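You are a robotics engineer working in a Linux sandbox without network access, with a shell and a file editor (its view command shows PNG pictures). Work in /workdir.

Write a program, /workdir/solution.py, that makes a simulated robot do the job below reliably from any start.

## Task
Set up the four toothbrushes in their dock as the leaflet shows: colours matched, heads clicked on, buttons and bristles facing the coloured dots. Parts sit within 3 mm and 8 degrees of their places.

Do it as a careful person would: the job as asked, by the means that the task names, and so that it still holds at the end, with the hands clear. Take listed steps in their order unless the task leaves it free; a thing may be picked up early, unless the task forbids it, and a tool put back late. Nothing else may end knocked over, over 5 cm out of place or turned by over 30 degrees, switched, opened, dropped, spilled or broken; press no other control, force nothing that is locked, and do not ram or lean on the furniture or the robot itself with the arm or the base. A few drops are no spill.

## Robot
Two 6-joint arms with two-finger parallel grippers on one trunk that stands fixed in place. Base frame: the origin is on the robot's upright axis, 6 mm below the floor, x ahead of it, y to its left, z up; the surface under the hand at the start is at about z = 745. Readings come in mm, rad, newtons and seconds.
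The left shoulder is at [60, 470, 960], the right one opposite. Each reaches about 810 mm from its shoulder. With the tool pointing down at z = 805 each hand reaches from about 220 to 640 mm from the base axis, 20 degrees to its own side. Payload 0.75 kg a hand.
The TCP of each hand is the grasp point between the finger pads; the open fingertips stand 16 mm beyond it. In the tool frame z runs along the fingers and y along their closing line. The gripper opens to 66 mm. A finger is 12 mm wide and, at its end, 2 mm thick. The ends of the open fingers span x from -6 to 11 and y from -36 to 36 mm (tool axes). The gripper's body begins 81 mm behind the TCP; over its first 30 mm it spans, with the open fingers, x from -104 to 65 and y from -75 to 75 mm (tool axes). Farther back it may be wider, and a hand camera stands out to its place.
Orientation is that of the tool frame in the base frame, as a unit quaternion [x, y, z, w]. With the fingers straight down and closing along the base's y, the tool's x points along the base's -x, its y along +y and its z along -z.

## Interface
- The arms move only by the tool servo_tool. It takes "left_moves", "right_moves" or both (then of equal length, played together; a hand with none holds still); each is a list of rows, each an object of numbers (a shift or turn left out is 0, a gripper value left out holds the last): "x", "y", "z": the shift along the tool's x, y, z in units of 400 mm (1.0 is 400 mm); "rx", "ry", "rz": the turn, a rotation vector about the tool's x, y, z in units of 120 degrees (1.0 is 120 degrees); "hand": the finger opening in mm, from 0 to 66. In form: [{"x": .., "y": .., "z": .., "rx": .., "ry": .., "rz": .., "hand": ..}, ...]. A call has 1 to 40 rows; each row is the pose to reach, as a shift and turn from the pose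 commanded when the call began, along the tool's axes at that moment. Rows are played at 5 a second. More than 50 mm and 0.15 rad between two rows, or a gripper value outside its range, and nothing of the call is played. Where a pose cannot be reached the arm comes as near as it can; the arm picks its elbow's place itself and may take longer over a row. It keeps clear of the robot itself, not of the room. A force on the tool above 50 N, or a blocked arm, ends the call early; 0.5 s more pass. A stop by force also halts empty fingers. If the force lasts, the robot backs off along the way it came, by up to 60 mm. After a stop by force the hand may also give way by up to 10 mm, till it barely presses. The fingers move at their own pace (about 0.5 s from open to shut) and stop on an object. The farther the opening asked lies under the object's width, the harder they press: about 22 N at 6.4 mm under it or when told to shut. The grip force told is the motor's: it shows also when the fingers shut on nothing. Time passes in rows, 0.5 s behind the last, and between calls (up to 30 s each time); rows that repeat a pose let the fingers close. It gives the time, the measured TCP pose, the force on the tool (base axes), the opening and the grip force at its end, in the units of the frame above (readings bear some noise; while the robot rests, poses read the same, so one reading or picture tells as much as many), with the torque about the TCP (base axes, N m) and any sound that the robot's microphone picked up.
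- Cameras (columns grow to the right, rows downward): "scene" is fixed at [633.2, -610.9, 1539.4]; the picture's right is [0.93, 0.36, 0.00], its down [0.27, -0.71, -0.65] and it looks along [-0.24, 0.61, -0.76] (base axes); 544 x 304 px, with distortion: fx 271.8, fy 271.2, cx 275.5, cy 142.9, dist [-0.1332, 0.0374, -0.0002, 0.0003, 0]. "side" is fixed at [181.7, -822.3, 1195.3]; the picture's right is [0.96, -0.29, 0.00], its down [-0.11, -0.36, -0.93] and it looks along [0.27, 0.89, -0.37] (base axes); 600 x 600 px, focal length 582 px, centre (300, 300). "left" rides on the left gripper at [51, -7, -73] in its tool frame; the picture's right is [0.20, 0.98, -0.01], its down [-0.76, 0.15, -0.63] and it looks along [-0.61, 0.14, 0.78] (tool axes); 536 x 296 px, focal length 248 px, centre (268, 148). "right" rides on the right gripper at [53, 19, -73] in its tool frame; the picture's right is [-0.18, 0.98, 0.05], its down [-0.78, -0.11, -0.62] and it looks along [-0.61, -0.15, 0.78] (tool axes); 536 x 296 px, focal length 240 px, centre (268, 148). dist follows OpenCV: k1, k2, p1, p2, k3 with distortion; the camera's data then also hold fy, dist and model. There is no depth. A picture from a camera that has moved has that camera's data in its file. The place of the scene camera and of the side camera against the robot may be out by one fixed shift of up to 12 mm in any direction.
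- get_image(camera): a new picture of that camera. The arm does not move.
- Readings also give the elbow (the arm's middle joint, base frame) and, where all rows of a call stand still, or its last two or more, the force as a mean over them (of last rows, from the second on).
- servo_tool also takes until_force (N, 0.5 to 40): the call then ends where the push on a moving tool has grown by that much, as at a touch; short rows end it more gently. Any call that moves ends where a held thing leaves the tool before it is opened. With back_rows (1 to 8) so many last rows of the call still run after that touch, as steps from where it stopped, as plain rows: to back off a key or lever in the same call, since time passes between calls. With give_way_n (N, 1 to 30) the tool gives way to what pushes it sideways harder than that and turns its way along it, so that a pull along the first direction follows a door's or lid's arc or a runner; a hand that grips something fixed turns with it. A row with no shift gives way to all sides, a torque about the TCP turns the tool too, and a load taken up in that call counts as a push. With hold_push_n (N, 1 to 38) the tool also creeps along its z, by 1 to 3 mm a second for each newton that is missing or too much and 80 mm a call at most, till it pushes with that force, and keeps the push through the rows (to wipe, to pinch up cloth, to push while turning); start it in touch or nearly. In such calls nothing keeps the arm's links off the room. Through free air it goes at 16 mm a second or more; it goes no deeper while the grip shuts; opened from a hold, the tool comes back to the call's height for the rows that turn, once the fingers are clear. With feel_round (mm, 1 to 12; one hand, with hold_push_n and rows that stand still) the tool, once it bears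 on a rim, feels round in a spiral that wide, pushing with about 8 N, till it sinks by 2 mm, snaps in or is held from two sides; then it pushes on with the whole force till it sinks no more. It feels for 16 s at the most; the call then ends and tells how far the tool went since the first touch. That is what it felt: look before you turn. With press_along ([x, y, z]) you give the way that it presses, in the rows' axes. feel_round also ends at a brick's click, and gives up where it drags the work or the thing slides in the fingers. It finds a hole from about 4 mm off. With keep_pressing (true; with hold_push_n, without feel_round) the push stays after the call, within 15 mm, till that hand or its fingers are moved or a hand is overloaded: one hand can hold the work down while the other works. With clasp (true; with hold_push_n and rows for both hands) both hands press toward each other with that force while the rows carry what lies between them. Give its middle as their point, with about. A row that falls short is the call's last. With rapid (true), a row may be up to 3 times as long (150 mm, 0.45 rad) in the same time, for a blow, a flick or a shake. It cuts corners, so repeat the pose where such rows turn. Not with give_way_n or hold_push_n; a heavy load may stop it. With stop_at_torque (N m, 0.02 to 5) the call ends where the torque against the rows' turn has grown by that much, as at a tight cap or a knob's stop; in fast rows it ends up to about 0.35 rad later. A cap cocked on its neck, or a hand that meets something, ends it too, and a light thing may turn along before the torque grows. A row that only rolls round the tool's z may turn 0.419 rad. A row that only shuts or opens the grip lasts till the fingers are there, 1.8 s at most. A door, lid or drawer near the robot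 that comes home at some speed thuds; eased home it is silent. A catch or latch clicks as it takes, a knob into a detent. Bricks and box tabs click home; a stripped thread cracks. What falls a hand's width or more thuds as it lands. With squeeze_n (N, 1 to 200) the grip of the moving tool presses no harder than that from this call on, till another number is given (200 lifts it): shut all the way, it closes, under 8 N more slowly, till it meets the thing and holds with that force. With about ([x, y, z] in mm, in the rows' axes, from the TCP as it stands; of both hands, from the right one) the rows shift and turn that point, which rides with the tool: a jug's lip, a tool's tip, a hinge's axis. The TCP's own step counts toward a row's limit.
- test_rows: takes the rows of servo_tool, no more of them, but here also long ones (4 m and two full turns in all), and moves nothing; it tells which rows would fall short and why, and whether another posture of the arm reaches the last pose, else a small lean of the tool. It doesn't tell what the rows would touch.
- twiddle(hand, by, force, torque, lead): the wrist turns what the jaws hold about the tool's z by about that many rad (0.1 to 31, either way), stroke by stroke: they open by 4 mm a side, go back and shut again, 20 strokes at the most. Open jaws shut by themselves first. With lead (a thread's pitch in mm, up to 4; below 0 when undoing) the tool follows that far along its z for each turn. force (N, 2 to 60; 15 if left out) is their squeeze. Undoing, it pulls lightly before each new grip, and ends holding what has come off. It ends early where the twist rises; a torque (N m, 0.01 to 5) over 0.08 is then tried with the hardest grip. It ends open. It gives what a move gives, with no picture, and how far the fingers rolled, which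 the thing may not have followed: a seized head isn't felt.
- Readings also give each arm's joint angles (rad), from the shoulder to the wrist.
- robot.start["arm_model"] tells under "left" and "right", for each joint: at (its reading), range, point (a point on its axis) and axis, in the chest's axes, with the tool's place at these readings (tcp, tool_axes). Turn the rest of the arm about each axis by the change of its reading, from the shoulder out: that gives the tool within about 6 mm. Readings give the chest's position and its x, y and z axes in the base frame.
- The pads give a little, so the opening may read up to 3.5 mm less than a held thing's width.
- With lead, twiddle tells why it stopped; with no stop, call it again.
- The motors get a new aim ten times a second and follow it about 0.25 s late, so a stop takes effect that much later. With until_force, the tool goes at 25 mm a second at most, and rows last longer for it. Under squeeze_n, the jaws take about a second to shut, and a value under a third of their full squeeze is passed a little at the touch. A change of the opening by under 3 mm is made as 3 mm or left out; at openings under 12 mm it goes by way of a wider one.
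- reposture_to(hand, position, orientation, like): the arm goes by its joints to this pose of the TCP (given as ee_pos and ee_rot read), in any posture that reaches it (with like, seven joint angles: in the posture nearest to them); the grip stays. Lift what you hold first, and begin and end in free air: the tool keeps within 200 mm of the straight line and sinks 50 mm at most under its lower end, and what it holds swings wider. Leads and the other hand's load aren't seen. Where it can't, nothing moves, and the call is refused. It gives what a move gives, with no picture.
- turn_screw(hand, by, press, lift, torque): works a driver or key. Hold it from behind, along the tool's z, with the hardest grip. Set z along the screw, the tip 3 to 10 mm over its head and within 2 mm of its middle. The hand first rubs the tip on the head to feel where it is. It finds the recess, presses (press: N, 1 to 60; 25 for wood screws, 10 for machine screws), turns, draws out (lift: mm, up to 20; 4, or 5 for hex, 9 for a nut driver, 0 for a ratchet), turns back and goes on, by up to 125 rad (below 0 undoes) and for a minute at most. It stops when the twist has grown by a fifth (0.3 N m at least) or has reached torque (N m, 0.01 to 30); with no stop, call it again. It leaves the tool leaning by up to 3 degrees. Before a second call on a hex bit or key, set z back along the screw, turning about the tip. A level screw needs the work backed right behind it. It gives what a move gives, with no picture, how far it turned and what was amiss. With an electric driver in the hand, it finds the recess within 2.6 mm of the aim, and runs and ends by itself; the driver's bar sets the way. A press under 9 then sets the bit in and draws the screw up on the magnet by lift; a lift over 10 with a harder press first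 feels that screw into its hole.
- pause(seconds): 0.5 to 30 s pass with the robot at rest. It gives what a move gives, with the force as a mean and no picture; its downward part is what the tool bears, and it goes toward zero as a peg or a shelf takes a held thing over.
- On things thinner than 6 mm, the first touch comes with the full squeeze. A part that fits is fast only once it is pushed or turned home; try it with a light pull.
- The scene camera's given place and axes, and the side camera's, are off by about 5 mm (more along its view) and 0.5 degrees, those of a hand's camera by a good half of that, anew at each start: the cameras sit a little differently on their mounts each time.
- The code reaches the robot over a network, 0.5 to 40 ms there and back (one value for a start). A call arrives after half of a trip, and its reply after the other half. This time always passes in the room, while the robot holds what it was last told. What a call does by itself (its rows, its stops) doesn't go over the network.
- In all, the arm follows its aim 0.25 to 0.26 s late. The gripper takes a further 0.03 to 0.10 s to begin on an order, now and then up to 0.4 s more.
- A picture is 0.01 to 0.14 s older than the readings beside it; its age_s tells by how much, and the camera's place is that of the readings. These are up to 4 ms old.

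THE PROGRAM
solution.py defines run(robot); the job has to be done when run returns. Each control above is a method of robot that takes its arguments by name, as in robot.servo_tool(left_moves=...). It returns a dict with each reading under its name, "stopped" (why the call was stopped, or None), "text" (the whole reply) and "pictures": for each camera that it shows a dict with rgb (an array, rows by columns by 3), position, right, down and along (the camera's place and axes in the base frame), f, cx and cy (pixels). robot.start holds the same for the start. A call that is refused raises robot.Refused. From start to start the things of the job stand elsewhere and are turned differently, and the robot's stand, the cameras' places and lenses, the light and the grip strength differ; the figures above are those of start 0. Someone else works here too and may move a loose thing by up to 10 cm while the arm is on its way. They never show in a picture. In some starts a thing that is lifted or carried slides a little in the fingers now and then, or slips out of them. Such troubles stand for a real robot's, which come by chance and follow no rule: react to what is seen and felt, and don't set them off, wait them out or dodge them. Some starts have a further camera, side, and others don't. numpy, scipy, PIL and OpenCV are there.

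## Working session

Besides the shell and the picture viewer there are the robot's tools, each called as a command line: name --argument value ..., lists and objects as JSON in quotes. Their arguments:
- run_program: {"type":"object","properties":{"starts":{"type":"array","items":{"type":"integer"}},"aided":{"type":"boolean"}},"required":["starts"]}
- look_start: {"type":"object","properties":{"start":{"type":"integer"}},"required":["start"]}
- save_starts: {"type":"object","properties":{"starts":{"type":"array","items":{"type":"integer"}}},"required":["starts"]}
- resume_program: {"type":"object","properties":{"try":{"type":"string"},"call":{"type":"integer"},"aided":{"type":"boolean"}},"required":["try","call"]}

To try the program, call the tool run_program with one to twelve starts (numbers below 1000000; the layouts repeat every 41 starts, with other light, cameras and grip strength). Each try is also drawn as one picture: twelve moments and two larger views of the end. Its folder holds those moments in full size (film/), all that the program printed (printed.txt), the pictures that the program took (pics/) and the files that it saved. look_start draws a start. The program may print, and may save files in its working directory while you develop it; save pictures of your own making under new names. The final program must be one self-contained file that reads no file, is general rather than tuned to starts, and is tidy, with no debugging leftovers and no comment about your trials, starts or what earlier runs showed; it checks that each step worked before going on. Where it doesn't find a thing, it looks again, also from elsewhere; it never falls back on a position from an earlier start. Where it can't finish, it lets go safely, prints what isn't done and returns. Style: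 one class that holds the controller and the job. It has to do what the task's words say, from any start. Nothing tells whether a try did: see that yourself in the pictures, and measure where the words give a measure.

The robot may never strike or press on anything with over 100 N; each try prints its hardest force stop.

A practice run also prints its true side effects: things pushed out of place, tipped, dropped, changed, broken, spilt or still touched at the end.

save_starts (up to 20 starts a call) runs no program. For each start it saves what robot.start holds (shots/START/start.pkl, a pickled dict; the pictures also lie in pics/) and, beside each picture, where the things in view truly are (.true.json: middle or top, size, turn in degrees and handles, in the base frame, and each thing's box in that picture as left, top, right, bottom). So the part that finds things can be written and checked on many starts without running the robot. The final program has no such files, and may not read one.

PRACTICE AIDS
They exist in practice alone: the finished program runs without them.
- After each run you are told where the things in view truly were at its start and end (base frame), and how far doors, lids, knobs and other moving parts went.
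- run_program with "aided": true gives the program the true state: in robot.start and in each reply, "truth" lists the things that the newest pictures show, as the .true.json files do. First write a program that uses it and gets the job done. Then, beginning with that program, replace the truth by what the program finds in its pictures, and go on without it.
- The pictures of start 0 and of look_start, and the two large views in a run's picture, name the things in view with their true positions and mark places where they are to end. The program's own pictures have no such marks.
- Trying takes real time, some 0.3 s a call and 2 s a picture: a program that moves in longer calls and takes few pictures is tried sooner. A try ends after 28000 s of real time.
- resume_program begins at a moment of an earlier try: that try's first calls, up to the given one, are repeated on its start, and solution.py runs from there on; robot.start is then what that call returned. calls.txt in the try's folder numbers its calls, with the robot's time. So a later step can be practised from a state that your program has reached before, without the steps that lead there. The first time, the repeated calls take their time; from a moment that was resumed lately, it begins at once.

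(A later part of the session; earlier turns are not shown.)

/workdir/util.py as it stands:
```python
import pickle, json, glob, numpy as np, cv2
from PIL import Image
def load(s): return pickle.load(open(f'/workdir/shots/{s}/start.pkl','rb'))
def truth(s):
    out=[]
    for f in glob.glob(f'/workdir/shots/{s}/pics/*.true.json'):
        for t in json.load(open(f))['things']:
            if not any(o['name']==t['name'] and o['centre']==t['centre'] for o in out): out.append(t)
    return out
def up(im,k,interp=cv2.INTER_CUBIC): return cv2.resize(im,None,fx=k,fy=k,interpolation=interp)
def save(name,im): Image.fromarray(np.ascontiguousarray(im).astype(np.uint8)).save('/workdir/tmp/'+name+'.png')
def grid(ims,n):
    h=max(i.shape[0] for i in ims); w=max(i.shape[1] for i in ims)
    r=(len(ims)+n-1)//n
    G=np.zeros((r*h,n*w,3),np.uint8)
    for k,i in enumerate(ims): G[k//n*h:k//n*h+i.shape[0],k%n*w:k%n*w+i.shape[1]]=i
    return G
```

View /workdir/tmp/a.png

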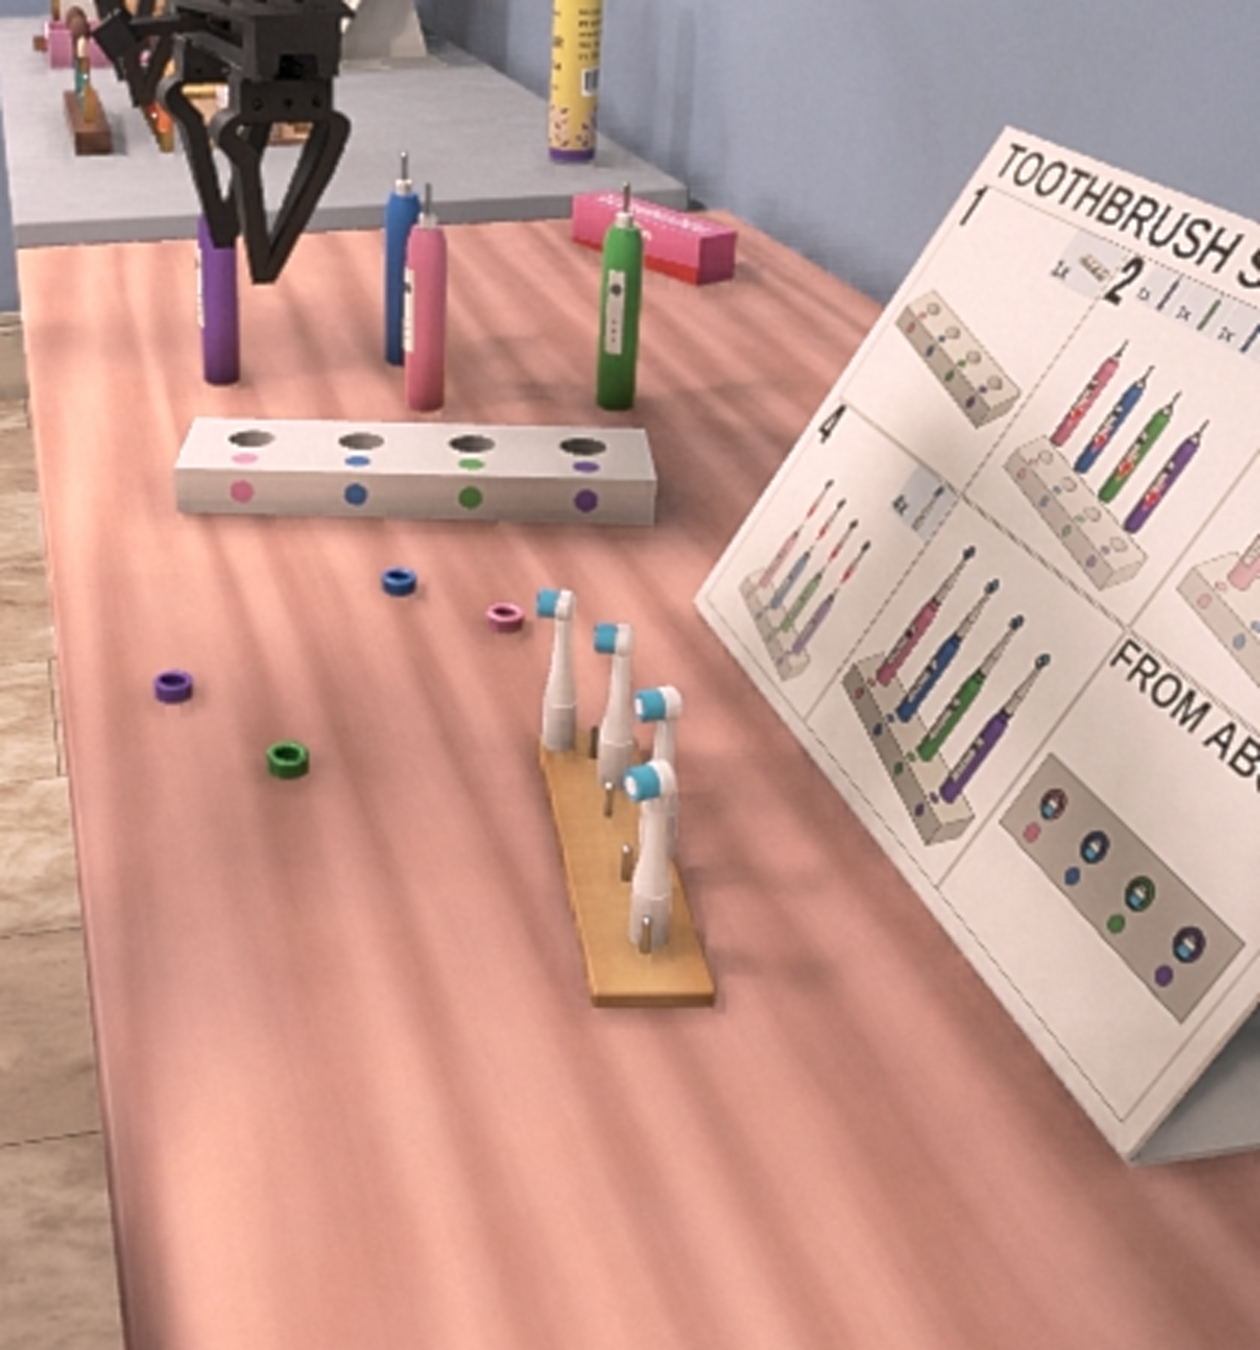

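View /workdir/tmp/b.png

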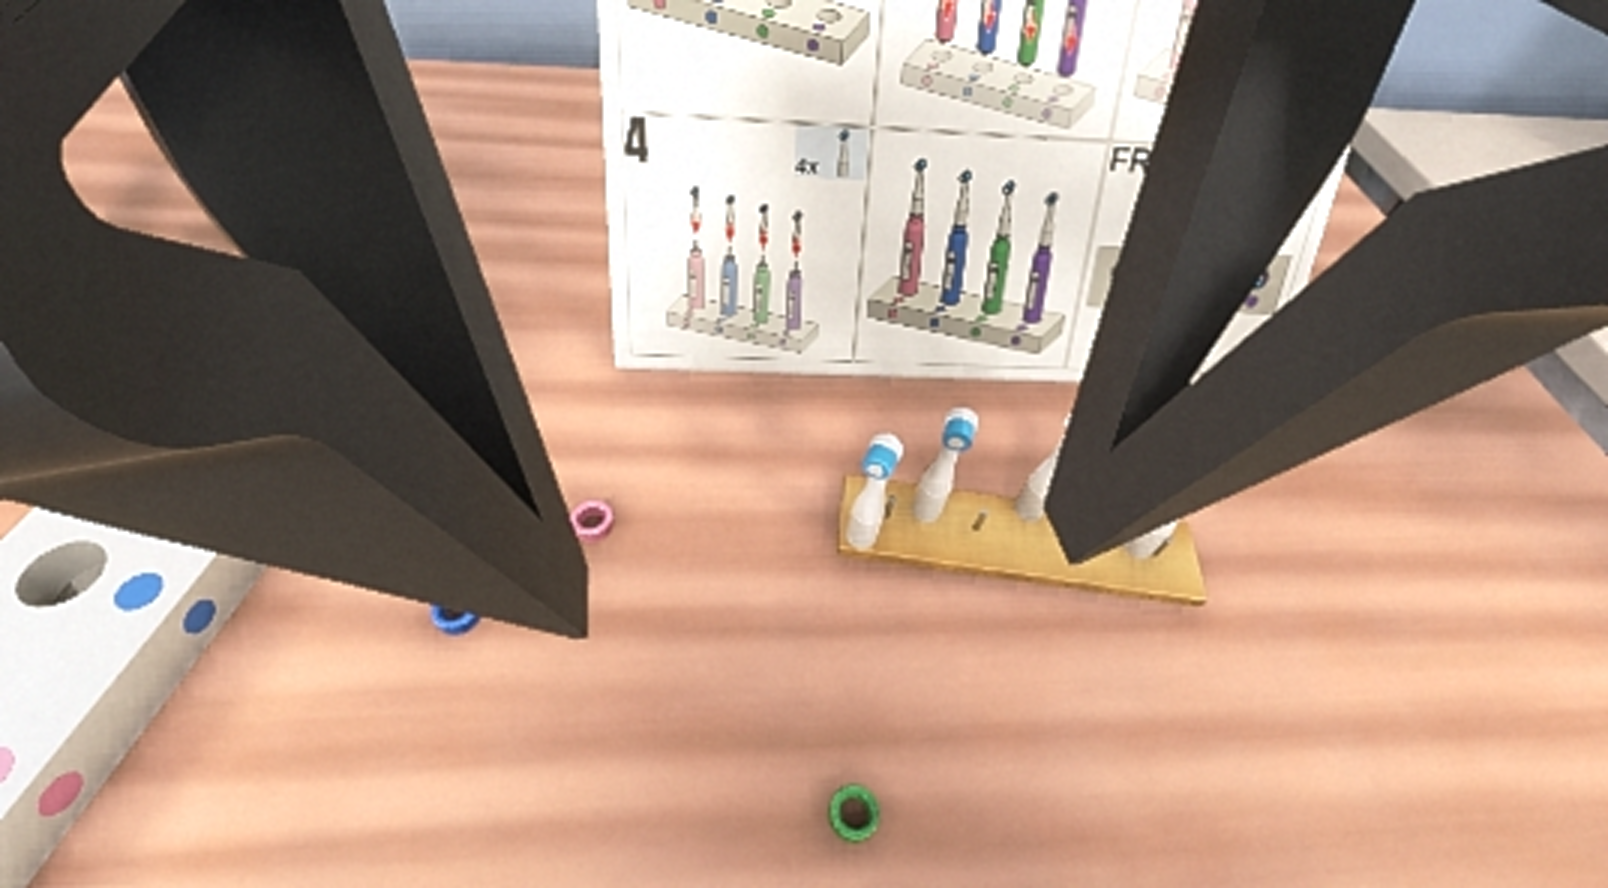

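View /workdir/tmp/c.png

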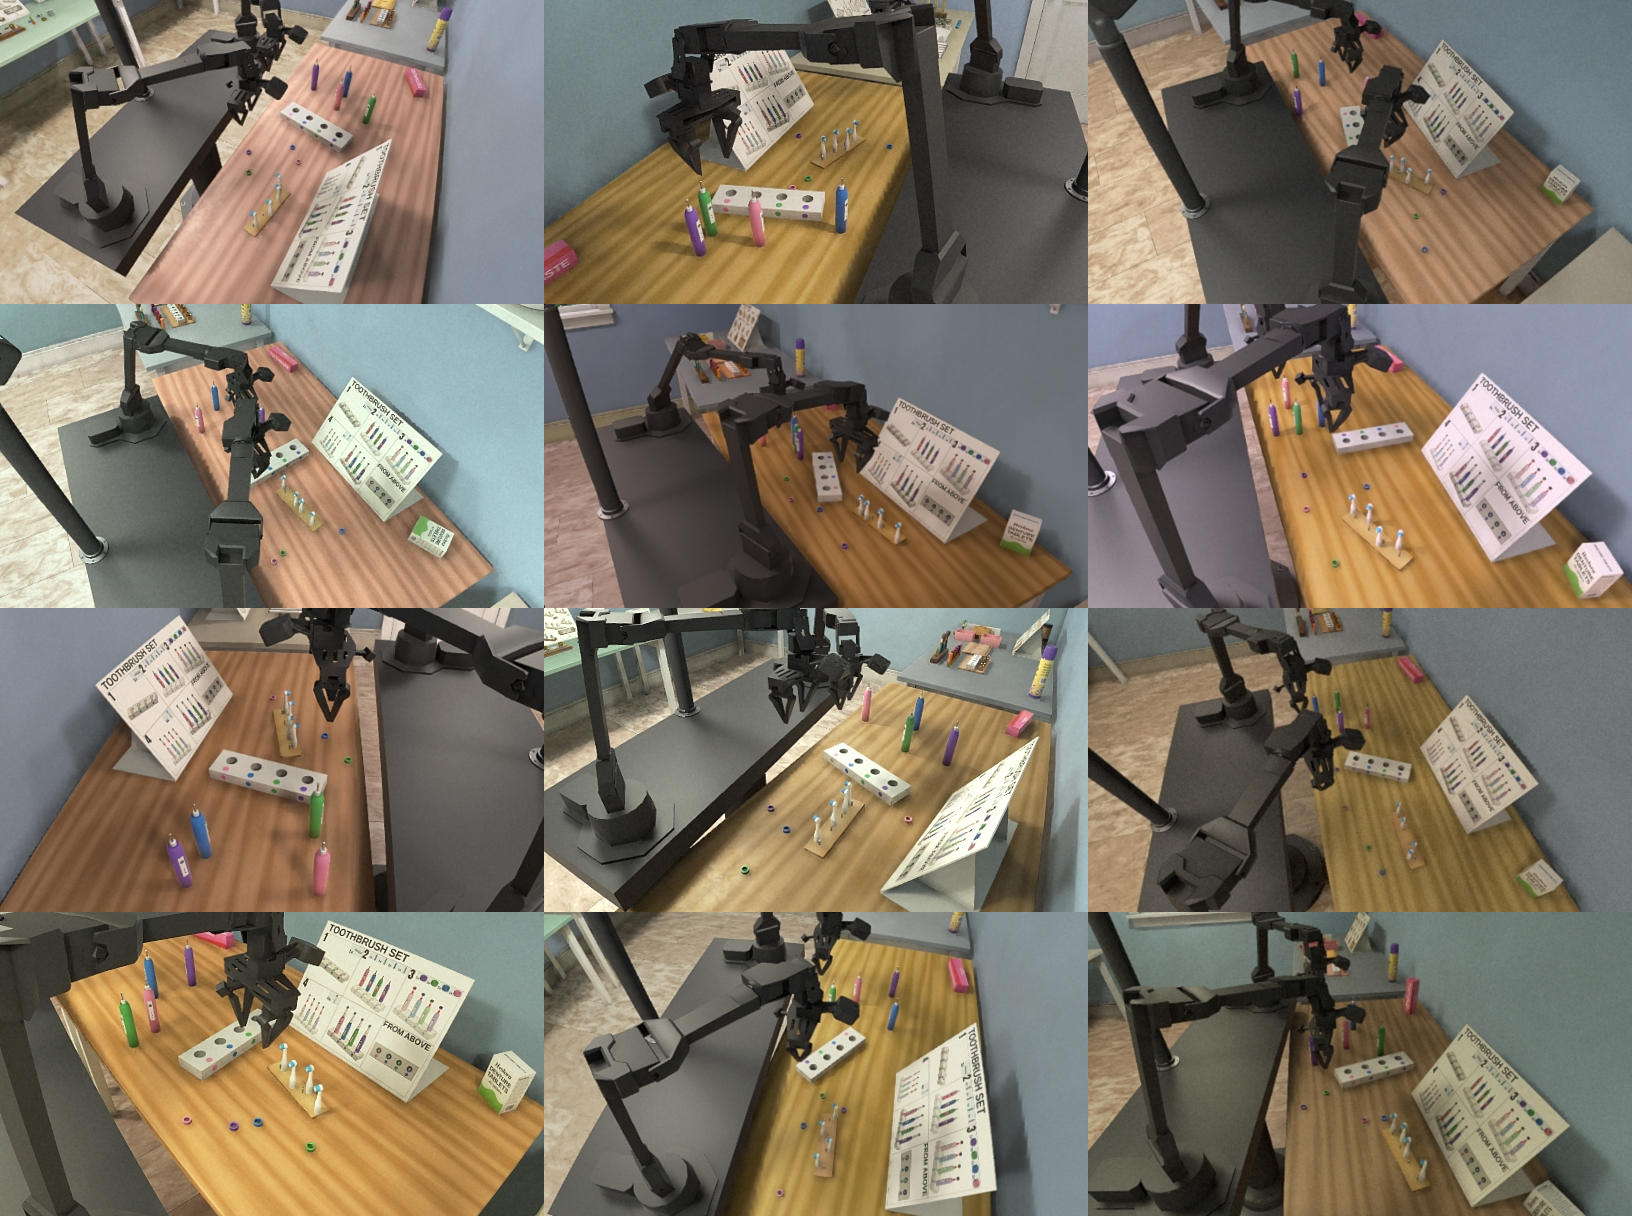

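```bash
cd /workdir; python3 -c "
from util import *
save('c',grid([cv2.resize(load(i)['pictures']['side']['rgb'],(400,400),interpolation=cv2.INTER_AREA) for i in range(1,17)],4))
import collections
D=collections.defaultdict(list)
for i in range(60):
    for t in truth(i):
        n=t['name']
        for c in ['pink','blue','green','purple']: n=n.replace(c+' ','')
        D[n].append(t['centre']+t['size']+[t['yaw'],t['tilt']]+t['foot_top_z'])
np.set_printoptions(suppress=True,linewidth=200)
for n,v in D.items():
    v=np.array(v); print(n,len(v)); print('  ',v.min(0)); print('  ',v.max(0))
print([ 'side' in load(i)['pictures'] for i in range(60)].count(True))
for i in range(0,60,4):
    s=load(i); print(i,[(c,p['position'].round(0).tolist(),round(p['f']),p['rgb'].shape[:2]) for c,p in s['pictures'].items()], s['arm_model']['left']['point'][1])
"
```

```text
toothbrush dock 60
   [ 346. -192.  746.  255.   74.   28. -177.    0.  731.  761.]
   [616. 208. 765. 299.  87.  32. 176.   0. 749. 781.]
toothbrush handle 240
   [ 232.   58.  805.   25.   25.  142. -175.    0.  731.  876.]
   [711. 553. 830.  29.  29. 167. 171.   0. 749. 914.]
marker ring 238
   [ 238. -533.  735.   17.   17.    8. -179.    0.  731.  740.]
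   [671. 222. 754.  20.  20.   9. 179.   0. 749. 758.]
brush head 240
   [ 354. -482.  776.   13.   17.   69. -135.    0.  740.  811.]
   [643. -11. 797.  16.  20.  81. -25.   0. 757. 836.]
brush head holder 56
   [ 357. -389.  744.  185.   46.   22. -118.    0.  731.  756.]
   [630. -85. 761. 217.  54.  26. -56.   0. 749. 774.]
leaflet 23
   [ 667. -350.  862.  389.  178.  246. -104.    0.  733.  988.]
   [ 813.   16.  891.  449.  206.  283.  -74.    0.  749. 1033.]
denture tablets box 1
   [ 830. -459.  801.   77.   49.  118. -155.    0.  742.  860.]
   [ 830. -459.  801.   77.   49.  118. -155.    0.  742.  860.]
60
0 [('scene', [633.0, -611.0, 1539.0], 272, (304, 544)), ('right', [284.0, -86.0, 1068.0], 240, (296, 536)), ('left', [280.0, 116.0, 1102.0], 248, (296, 536)), ('side', [182.0, -822.0, 1195.0], 582, (600, 600))] [60.0, 470.0, 0.0]
4 [('scene', [-158.0, -1054.0, 1569.0], 386, (304, 544)), ('right', [321.0, -364.0, 1080.0], 234, (296, 536)), ('left', [304.0, 14.0, 1031.0], 259, (296, 536)), ('side', [743.0, 576.0, 1390.0], 689, (600, 600))] [60.0, 470.0, 0.0]
8 [('scene', [324.0, -526.0, 1631.0], 271, (304, 544)), ('right', [283.0, -105.0, 1114.0], 231, (296, 536)), ('left', [258.0, 149.0, 1140.0], 256, (296, 536)), ('side', [597.0, 791.0, 1511.0], 500, (600, 600))] [60.0, 470.0, 0.0]
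12 [('scene', [442.0, 721.0, 1486.0], 359, (304, 544)), ('right', [341.0, -226.0, 1075.0], 217, (296, 536)), ('left', [277.0, 106.0, 1118.0], 249, (296, 536)), ('side', [-67.0, -893.0, 1700.0], 824, (600, 600))] [60.0, 470.0, 0.0]
16 [('scene', [182.0, 700.0, 1411.0], 359, (304, 544)), ('right', [398.0, -308.0, 1057.0], 267, (296, 536)), ('left', [299.0, 25.0, 1081.0], 247, (296, 536)), ('side', [286.0, -772.0, 1859.0], 824, (600, 600))] [60.0, 470.0, 0.0]
20 [('scene', [590.0, -1074.0, 1504.0], 362, (304, 544)), ('right', [243.0, -740.0, 1097.0], 242, (296, 536)), ('left', [230.0, 79.0, 1140.0], 255, (296, 536)), ('side', [314.0, 693.0, 1502.0], 592, (600, 600))] [60.0, 470.0, 0.0]
24 [('scene', [228.0, -690.0, 1407.0], 330, (304, 544)), ('right', [255.0, -166.0, 1150.0], 260, (296, 536)), ('left', [264.0, 143.0, 1117.0], 257, (296, 536)), ('side', [590.0, 670.0, 1407.0], 739, (600, 600))] [60.0, 470.0, 0.0]
28 [('scene', [214.0, 704.0, 1368.0], 376, (304, 544)), ('right', [311.0, -199.0, 1115.0], 254, (296, 536)), ('left', [235.0, 17.0, 1117.0], 234, (296, 536)), ('side', [321.0, -791.0, 1368.0], 644, (600, 600))] [60.0, 470.0, 0.0]
32 [('scene', [780.0, -928.0, 1740.0], 371, (304, 544)), ('right', [293.0, -294.0, 1099.0], 220, (296, 536)), ('left', [238.0, 17.0, 1136.0], 218, (296, 536)), ('side', [111.0, -790.0, 1912.0], 821, (600, 600))] [60.0, 470.0, 0.0]
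36 [('scene', [142.0, -776.0, 1326.0], 304, (304, 544)), ('right', [299.0, -210.0, 1098.0], 216, (296, 536)), ('left', [298.0, 40.0, 1064.0], 246, (296, 536)), ('side', [275.0, 617.0, 1327.0], 824, (600, 600))] [60.0, 470.0, 0.0]
40 [('scene', [571.0, -847.0, 1539.0], 278, (304, 544)), ('right', [306.0, -325.0, 1071.0], 240, (296, 536)), ('left', [236.0, -50.0, 1024.0], 250, (296, 536)), ('side', [-132.0, -948.0, 1765.0], 716, (600, 600))] [60.0, 470.0, 0.0]
44 [('scene', [297.0, -572.0, 1516.0], 270, (304, 544)), ('right', [225.0, -57.0, 1115.0], 256, (296, 536)), ('left', [258.0, 145.0, 1122.0], 212, (296, 536)), ('side', [721.0, 745.0, 1517.0], 501, (600, 600))] [60.0, 470.0, 0.0]
48 [('scene', [363.0, 789.0, 1419.0], 352, (304, 544)), ('right', [256.0, -164.0, 1166.0], 215, (296, 536)), ('left', [222.0, 103.0, 1140.0], 255, (296, 536)), ('side', [417.0, -1051.0, 1607.0], 824, (600, 600))] [60.0, 470.0, 0.0]
52 [('scene', [-264.0, 406.0, 1428.0], 382, (304, 544)), ('right', [256.0, -722.0, 1045.0], 228, (296, 536)), ('left', [276.0, 129.0, 1069.0], 262, (296, 536)), ('side', [312.0, 1023.0, 1602.0], 824, (600, 600))] [60.0, 470.0, 0.0]
56 [('scene', [584.0, 862.0, 1449.0], 350, (304, 544)), ('right', [295.0, -72.0, 1040.0], 259, (296, 536)), ('left', [276.0, 135.0, 1105.0], 251, (296, 536)), ('side', [5.0, -1105.0, 2064.0], 824, (600, 600))] [60.0, 470.0, 0.0]
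```

View /workdir/tmp/c.png

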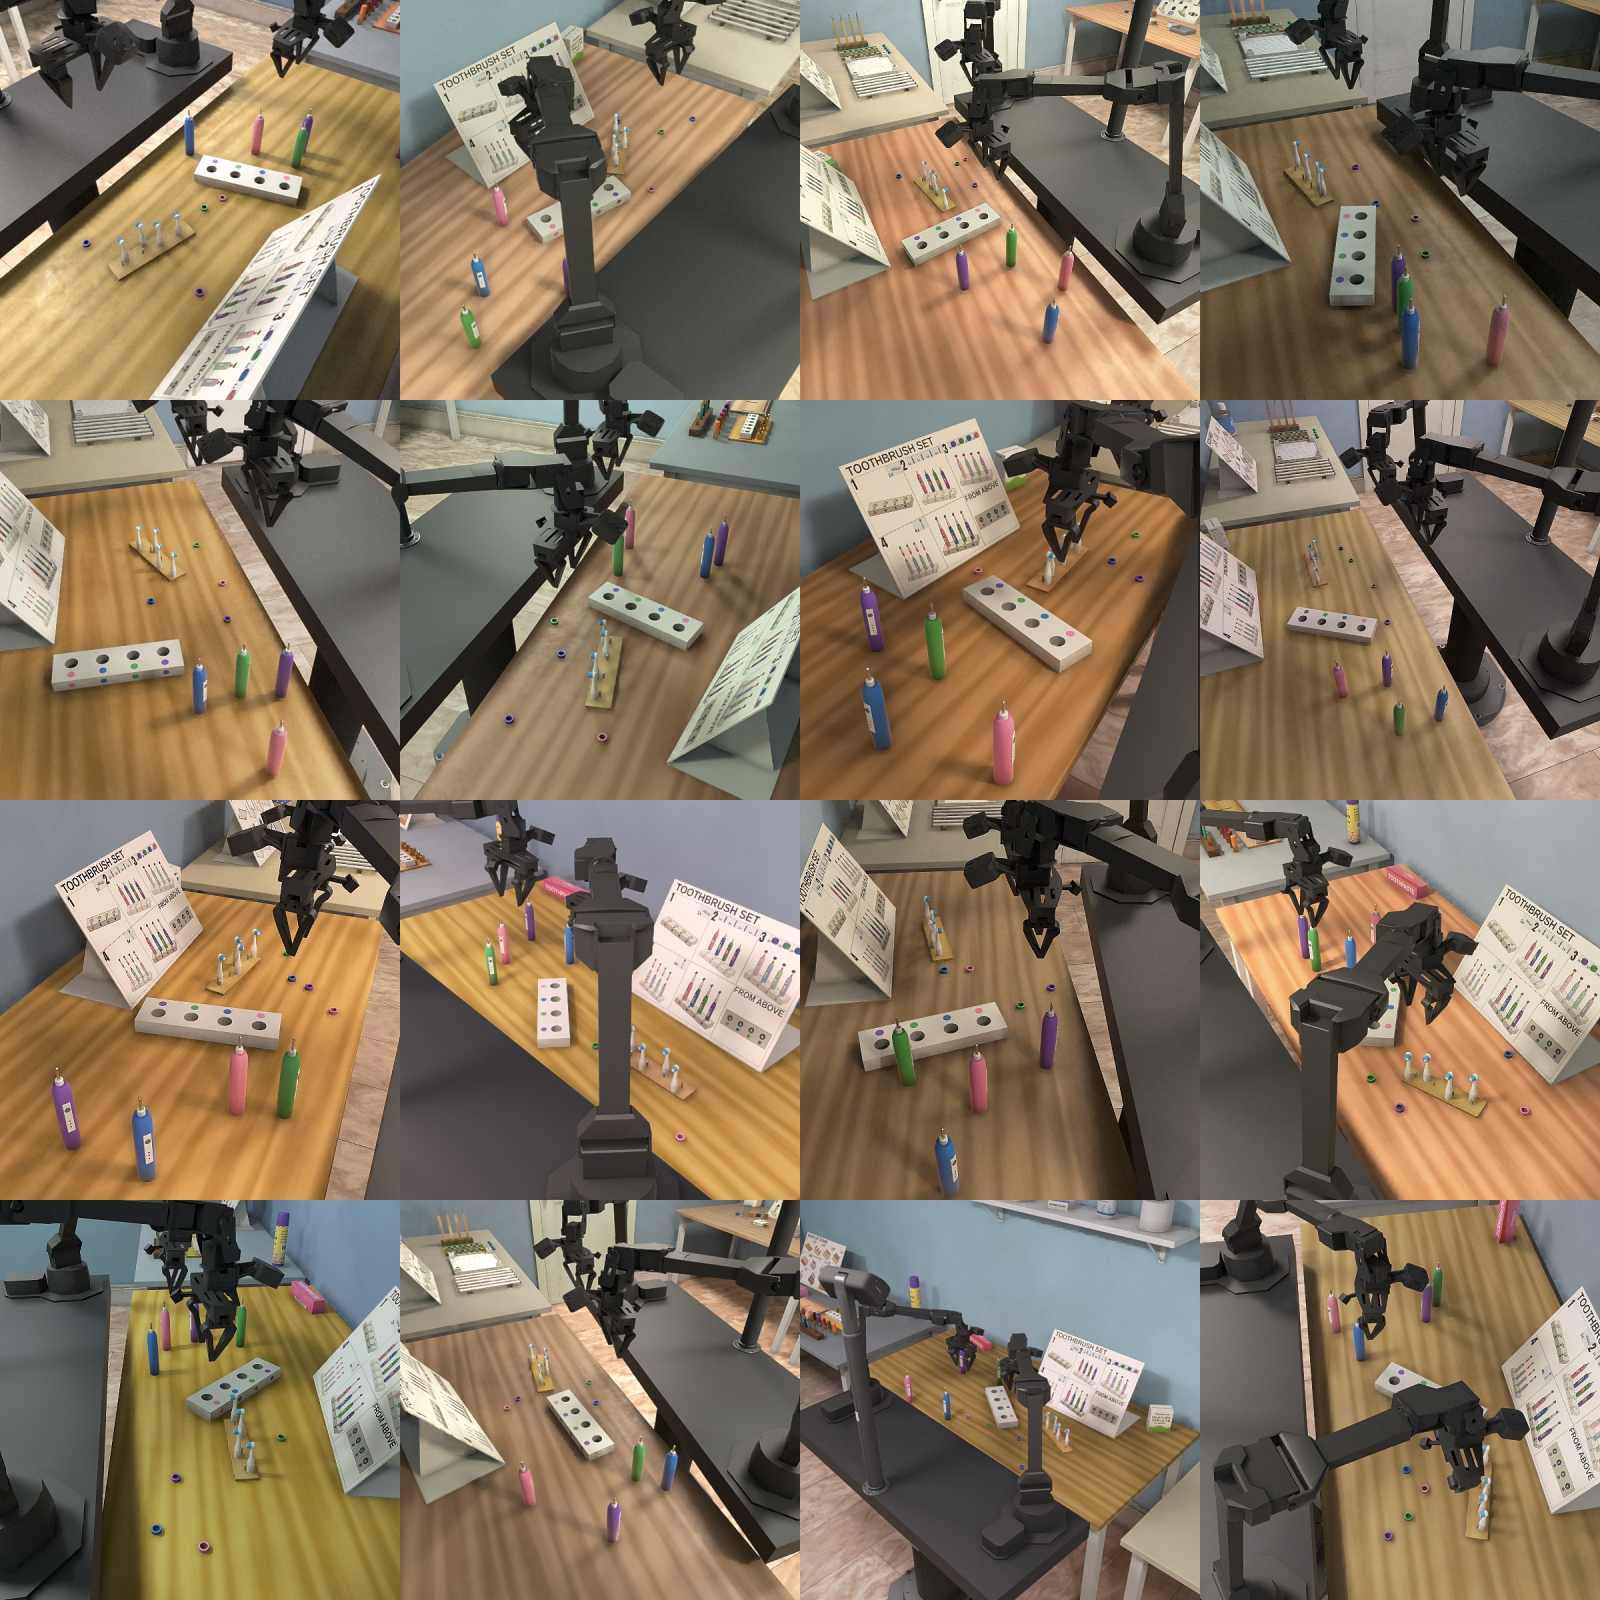

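```bash
cd /workdir; python3 -c "
from util import *
save('a',grid([up(load(7)['pictures']['side']['rgb'][20:320,50:350],3),up(load(10)['pictures']['side']['rgb'][110:410,330:600],3)],2))
ims=[]
col=dict(pink=(255,105,180),blue=(0,80,255),green=(0,160,0),purple=(130,0,200))
for i in range(41):
    im=np.full((200,330,3),255,np.uint8)
    P=lambda x,y:(int(165-y/4),int(215-x/4))
    cv2.putText(im,str(i),(3,15),0,.5,(0,0,0)); cv2.rectangle(im,(0,0),(329,199),(0,0,0))
    for y in (470,-470): cv2.circle(im,P(60,y),4,(0,0,0),-1); cv2.circle(im,P(60,y),150,(200,200,200),1)
    for t in truth(i):
        c=t['centre']; n=t['name']; a=np.radians(t['yaw'])
        if 'dock' in n or 'holder' in n or 'leaflet' in n:
            u=np.array([np.cos(a),np.sin(a)]); v=np.array([-u[1],u[0]])
            pts=[P(*(np.array(c[:2])+u*sx*t['size'][0]/2+v*sy*t['size'][1]/2)) for sx,sy in((1,1),(1,-1),(-1,-1),(-1,1))]
            cv2.polylines(im,[np.array(pts)],True,(100,100,100))
            if 'dock' in n: cv2.line(im,pts[1],pts[2],(255,0,0),2)
        else:
            k=col.get(n.split()[0],(0,150,150))
            cv2.circle(im,P(*c[:2]),4 if 'handle' in n else 2,k,-1)
            if 'ring' not in n: cv2.line(im,P(*c[:2]),P(c[0]+40*np.sin(a),c[1]-40*np.cos(a)),k)
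    ims.append(im)
save('b',grid(ims,6))
"
```

```text
(no output)
```

View /workdir/tmp/a.png

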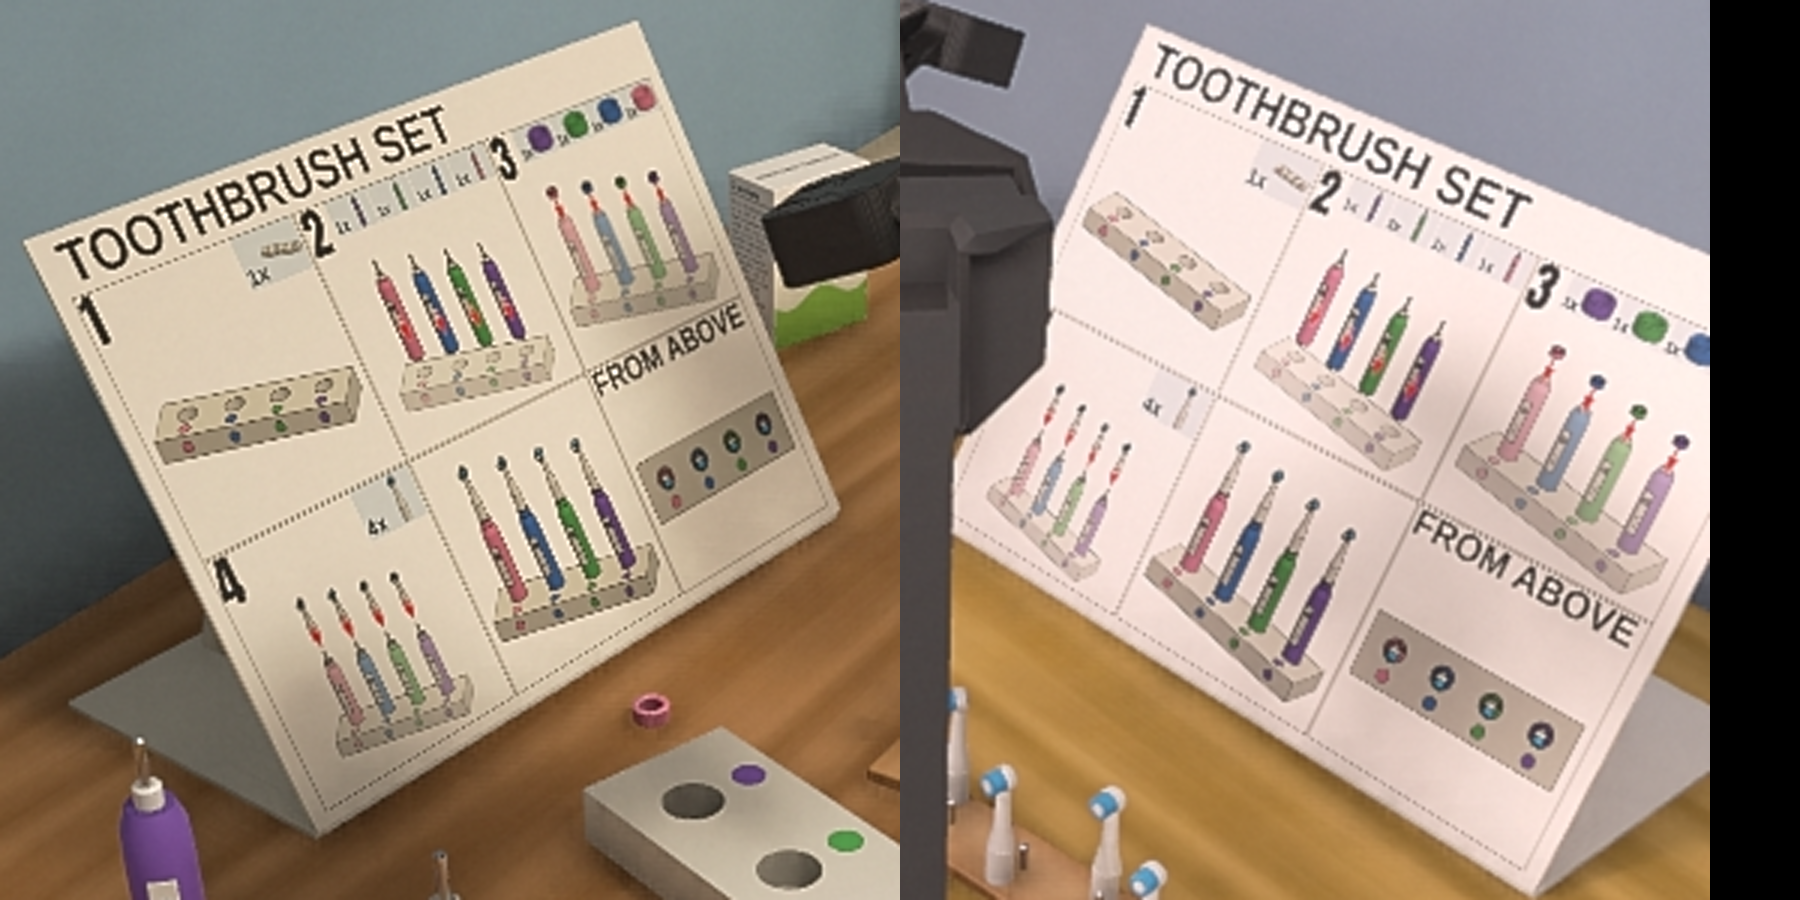

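View /workdir/tmp/b.png

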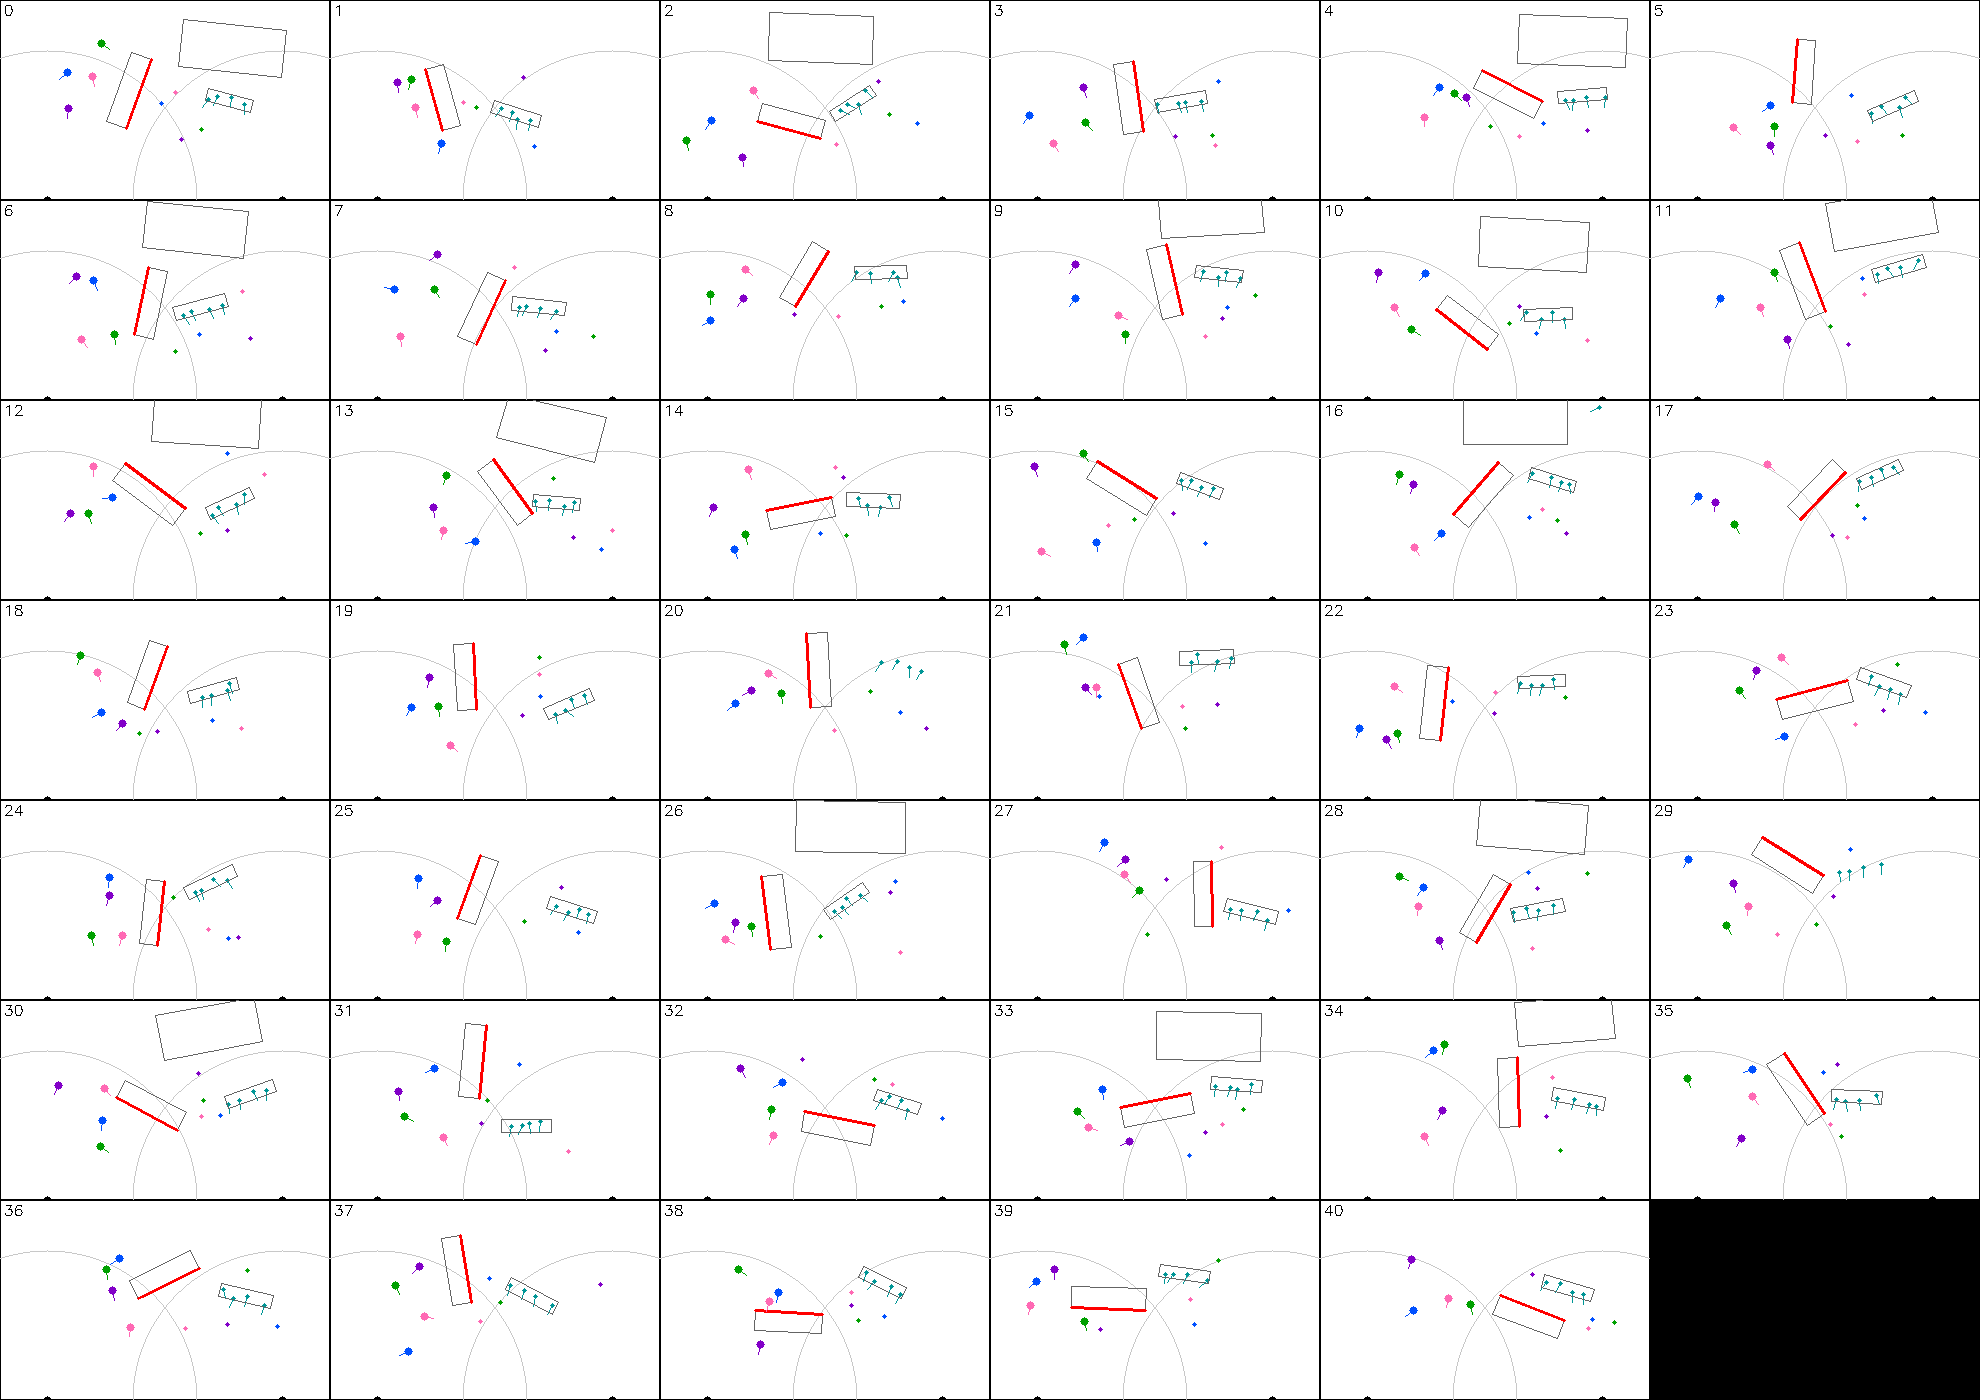

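```bash
cd /workdir; python3 -c "
from util import *
S={'L':np.array([60,470]),'R':np.array([60,-470])}
for i in list(range(41))+[41,42,43]:
    T=truth(i)
    d=[t for t in T if 'dock' in t['name']][0]
    a=np.radians(d['yaw']); u=np.array([np.cos(a),np.sin(a)]); v=np.array([-u[1],u[0]]); sc=d['size'][0]/276
    H=[np.array(d['centre'][:2])+u*k*66*sc+v*8*sc for k in(-1.5,-.5,.5,1.5)]
    f=lambda p:'%d/%d'%tuple(np.linalg.norm(np.array(p[:2])-S[k])/10 for k in 'LR')
    hs=[t for t in T if 'handle' in t['name']]
    print(i,'%.3f %.3f'%(sc,hs[0]['size'][2]/sc),'holes',*map(f,H),'| han',*[f(t['centre']).split('/')[0] for t in hs],'| ring',*[f(t['centre']) for t in T if 'ring' in t['name']],'| head',*[f(t['centre']) for t in T if t['name']=='brush head'])
"
```

```text
0 1.062 153.543 holes 44/74 51/75 57/77 64/79 | han 52 51 66 37 | ring 66/60 59/62 67/42 58/47 | head 75/50 79/48 84/45 87/41
1 0.931 153.572 holes 55/85 51/81 47/76 43/72 | han 39 33 49 47 | ring 51/71 66/37 54/65 76/60 | head 61/57 64/53 64/49 68/45
2 0.957 153.682 holes 42/77 45/71 48/65 52/59 | han 47 31 25 22 | ring 56/48 89/32 80/40 83/53 | head 64/54 67/54 71/50 76/53
3 1.022 153.660 holes 48/64 51/68 56/73 61/78 | han 23 33 36 48 | ring 74/31 86/52 74/35 60/46 | head 61/59 68/54 70/52 76/48
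4 0.986 154.235 holes 74/47 71/53 68/59 65/65 | han 40 53 54 57 | ring 65/41 76/38 57/53 92/28 | head 88/42 91/41 96/41 103/41
5 0.924 153.694 holes 74/78 69/74 64/70 60/66 | han 32 47 42 36 | ring 68/38 74/52 85/28 57/49 | head 77/42 82/42 88/39 92/42
6 1.000 154.000 holes 65/69 59/66 54/63 49/61 | han 27 51 37 50 | ring 89/46 66/42 54/46 84/27 | head 64/51 67/50 74/46 79/45
7 1.018 154.206 holes 46/63 52/64 58/65 64/67 | han 26 44 49 62 | ring 76/66 76/35 89/26 69/33 | head 67/52 70/50 74/46 79/42
8 0.935 154.047 holes 54/74 60/75 66/76 72/77 | han 54 31 42 43 | ring 62/53 87/42 78/44 48/68 | head 78/61 82/58 90/54 90/52
9 1.033 153.979 holes 64/55 66/61 70/67 74/73 | han 46 43 43 56 | ring 71/37 84/41 96/42 80/38 | head 83/58 87/53 91/54 94/50
10 0.935 154.047 holes 49/71 50/65 52/59 54/53 | han 38 55 33 51 | ring 91/24 72/37 64/48 71/50 | head 72/46 76/40 81/40 85/35
11 1.072 153.851 holes 58/61 61/67 64/74 68/80 | han 44 41 59 43 | ring 79/50 82/56 60/50 64/40 | head 87/54 92/55 96/54 104/56
12 1.083 154.154 holes 59/57 58/64 57/71 57/78 | han 56 48 38 35 | ring 100/50 92/62 66/42 77/35 | head 74/44 77/45 84/42 89/45
13 0.975 153.903 holes 66/51 65/57 66/64 67/70 | han 38 45 56 43 | ring 97/27 91/20 85/54 82/29 | head 74/50 79/47 83/42 87/41
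14 0.957 153.682 holes 59/59 53/63 47/68 42/72 | han 54 22 30 37 | ring 73/68 52/55 61/46 73/63 | head 72/52 74/48 78/44 83/46
15 1.018 154.206 holes 56/64 55/71 54/78 55/84 | han 19 32 61 53 | ring 41/72 71/35 50/63 64/52 | head 74/60 78/57 79/53 83/50
16 0.996 153.556 holes 72/63 65/62 59/62 52/63 | han 28 39 51 49 | ring 78/43 72/44 82/36 84/30 | head 83/58 88/53 90/50 93/48
17 0.938 154.517 holes 55/65 61/64 68/64 74/65 | han 60 41 33 39 | ring 65/42 74/42 74/48 60/47 | head 80/55 85/54 90/56 94/55
18 0.957 153.682 holes 54/71 60/73 66/75 72/78 | han 54 41 59 42 | ring 82/33 73/42 45/63 51/57 | head 74/51 77/50 84/49 86/51
19 0.960 154.143 holes 52/71 57/75 62/79 67/84 | han 36 39 44 53 | ring 81/58 77/50 86/64 66/49 | head 78/41 83/40 87/43 92/43
20 1.072 153.851 holes 77/79 71/73 66/68 61/63 | han 56 40 51 47 | ring 57/51 84/38 78/52 92/29 | head 88/60 94/58 96/54 99/52
21 0.993 154.117 holes 64/76 61/70 58/65 55/59 | han 50 67 63 48 | ring 69/52 48/80 65/45 81/44 | head 82/63 86/65 90/59 95/58
22 1.062 153.543 holes 37/75 43/77 49/80 56/83 | han 46 28 29 25 | ring 66/60 51/71 89/43 61/55 | head 76/56 79/53 83/51 88/52
23 1.058 154.068 holes 70/55 64/59 58/63 51/67 | han 66 43 46 57 | ring 70/43 97/35 96/55 82/40 | head 85/55 85/50 88/47 91/44
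24 0.942 153.923 holes 47/59 51/62 56/65 61/68 | han 39 54 31 48 | ring 70/41 76/32 64/59 80/30 | head 73/55 75/54 81/55 86/52
25 0.971 154.478 holes 68/72 62/69 56/67 51/66 | han 30 51 35 46 | ring 84/30 66/47 86/49 | head 80/43 84/39 88/38 90/35
26 1.069 153.437 holes 53/81 47/76 42/72 38/68 | han 25 38 34 32 | ring 79/25 88/51 51/55 84/47 | head 62/55 65/54 68/56 73/53
27 0.942 153.923 holes 73/43 76/48 79/53 83/59 | han 61 68 60 66 | ring 95/64 106/36 51/56 70/64 | head 85/39 89/38 94/36 97/31
28 0.967 154.022 holes 50/59 56/60 62/60 68/62 | han 42 50 50 37 | ring 69/34 82/58 101/50 81/51 | head 68/49 73/47 77/44 83/42
29 1.054 153.649 holes 65/68 64/75 63/82 64/89 | han 42 56 31 48 | ring 41/67 85/68 56/55 68/57 | head 76/63 79/61 84/59 91/57
30 1.000 154.000 holes 54/74 55/68 58/61 60/55 | han 50 38 30 45 | ring 69/46 76/41 73/50 78/60 | head 82/44 86/43 93/45 97/44
31 1.058 154.068 holes 57/73 63/77 70/81 76/86 | han 36 57 35 44 | ring 78/26 78/65 59/63 51/60 | head 60/50 65/46 68/45 72/42
32 1.025 154.092 holes 67/41 61/47 56/53 51/59 | han 36 55 44 54 | ring 87/50 99/32 82/55 67/79 | head 80/46 83/46 87/42 87/38
33 1.040 153.868 holes 68/51 62/55 56/60 50/64 | han 35 51 38 43 | ring 79/36 63/37 90/37 72/37 | head 84/50 89/48 91/46 97/46
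34 1.004 153.444 holes 65/50 68/55 72/60 76/65 | han 34 65 69 46 | ring 88/53 79/26 78/40 | head 86/44 91/41 96/38 98/37
35 1.058 154.068 holes 56/60 57/67 59/73 61/80 | han 46 56 48 30 | ring 61/50 71/67 62/44 78/66 | head 68/55 71/52 75/49 82/47
36 0.989 153.670 holes 59/73 65/70 71/68 78/67 | han 44 63 57 50 | ring 62/48 96/29 95/53 78/37 | head 83/50 84/45 90/43 94/38
37 0.982 153.786 holes 52/74 57/79 62/84 67/89 | han 38 22 46 55 | ring 51/61 66/69 62/59 100/46 | head 70/61 73/56 75/51 79/44
38 0.967 154.022 holes 51/59 46/65 42/71 38/77 | han 46 51 53 30 | ring 71/56 78/40 68/46 68/52 | head 81/59 81/54 86/49 87/45
39 1.083 154.154 holes 45/86 48/80 52/74 56/68 | han 38 47 36 52 | ring 73/51 69/43 91/59 37/74 | head 71/66 73/64 78/60 83/54
40 1.004 154.440 holes 78/35 74/41 69/46 65/53 | han 52 40 56 58 | ring 92/29 95/32 103/31 82/57 | head 85/52 90/49 92/44 96/43
41 1.062 153.543 holes 44/74 51/75 57/77 64/79 | han 52 51 66 37 | ring 66/60 59/62 67/42 58/47 | head 75/50 79/48 84/45 87/41
42 0.931 153.572 holes 55/85 51/81 47/76 43/72 | han 39 33 49 47 | ring 51/71 66/37 54/65 76/60 | head 61/57 64/53 64/49 68/45
43 0.957 153.682 holes 42/77 45/71 48/65 52/59 | han 47 31 25 22 | ring 55/48 89/32 80/40 83/53 | head 64/54 67/54 71/50 76/53
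```

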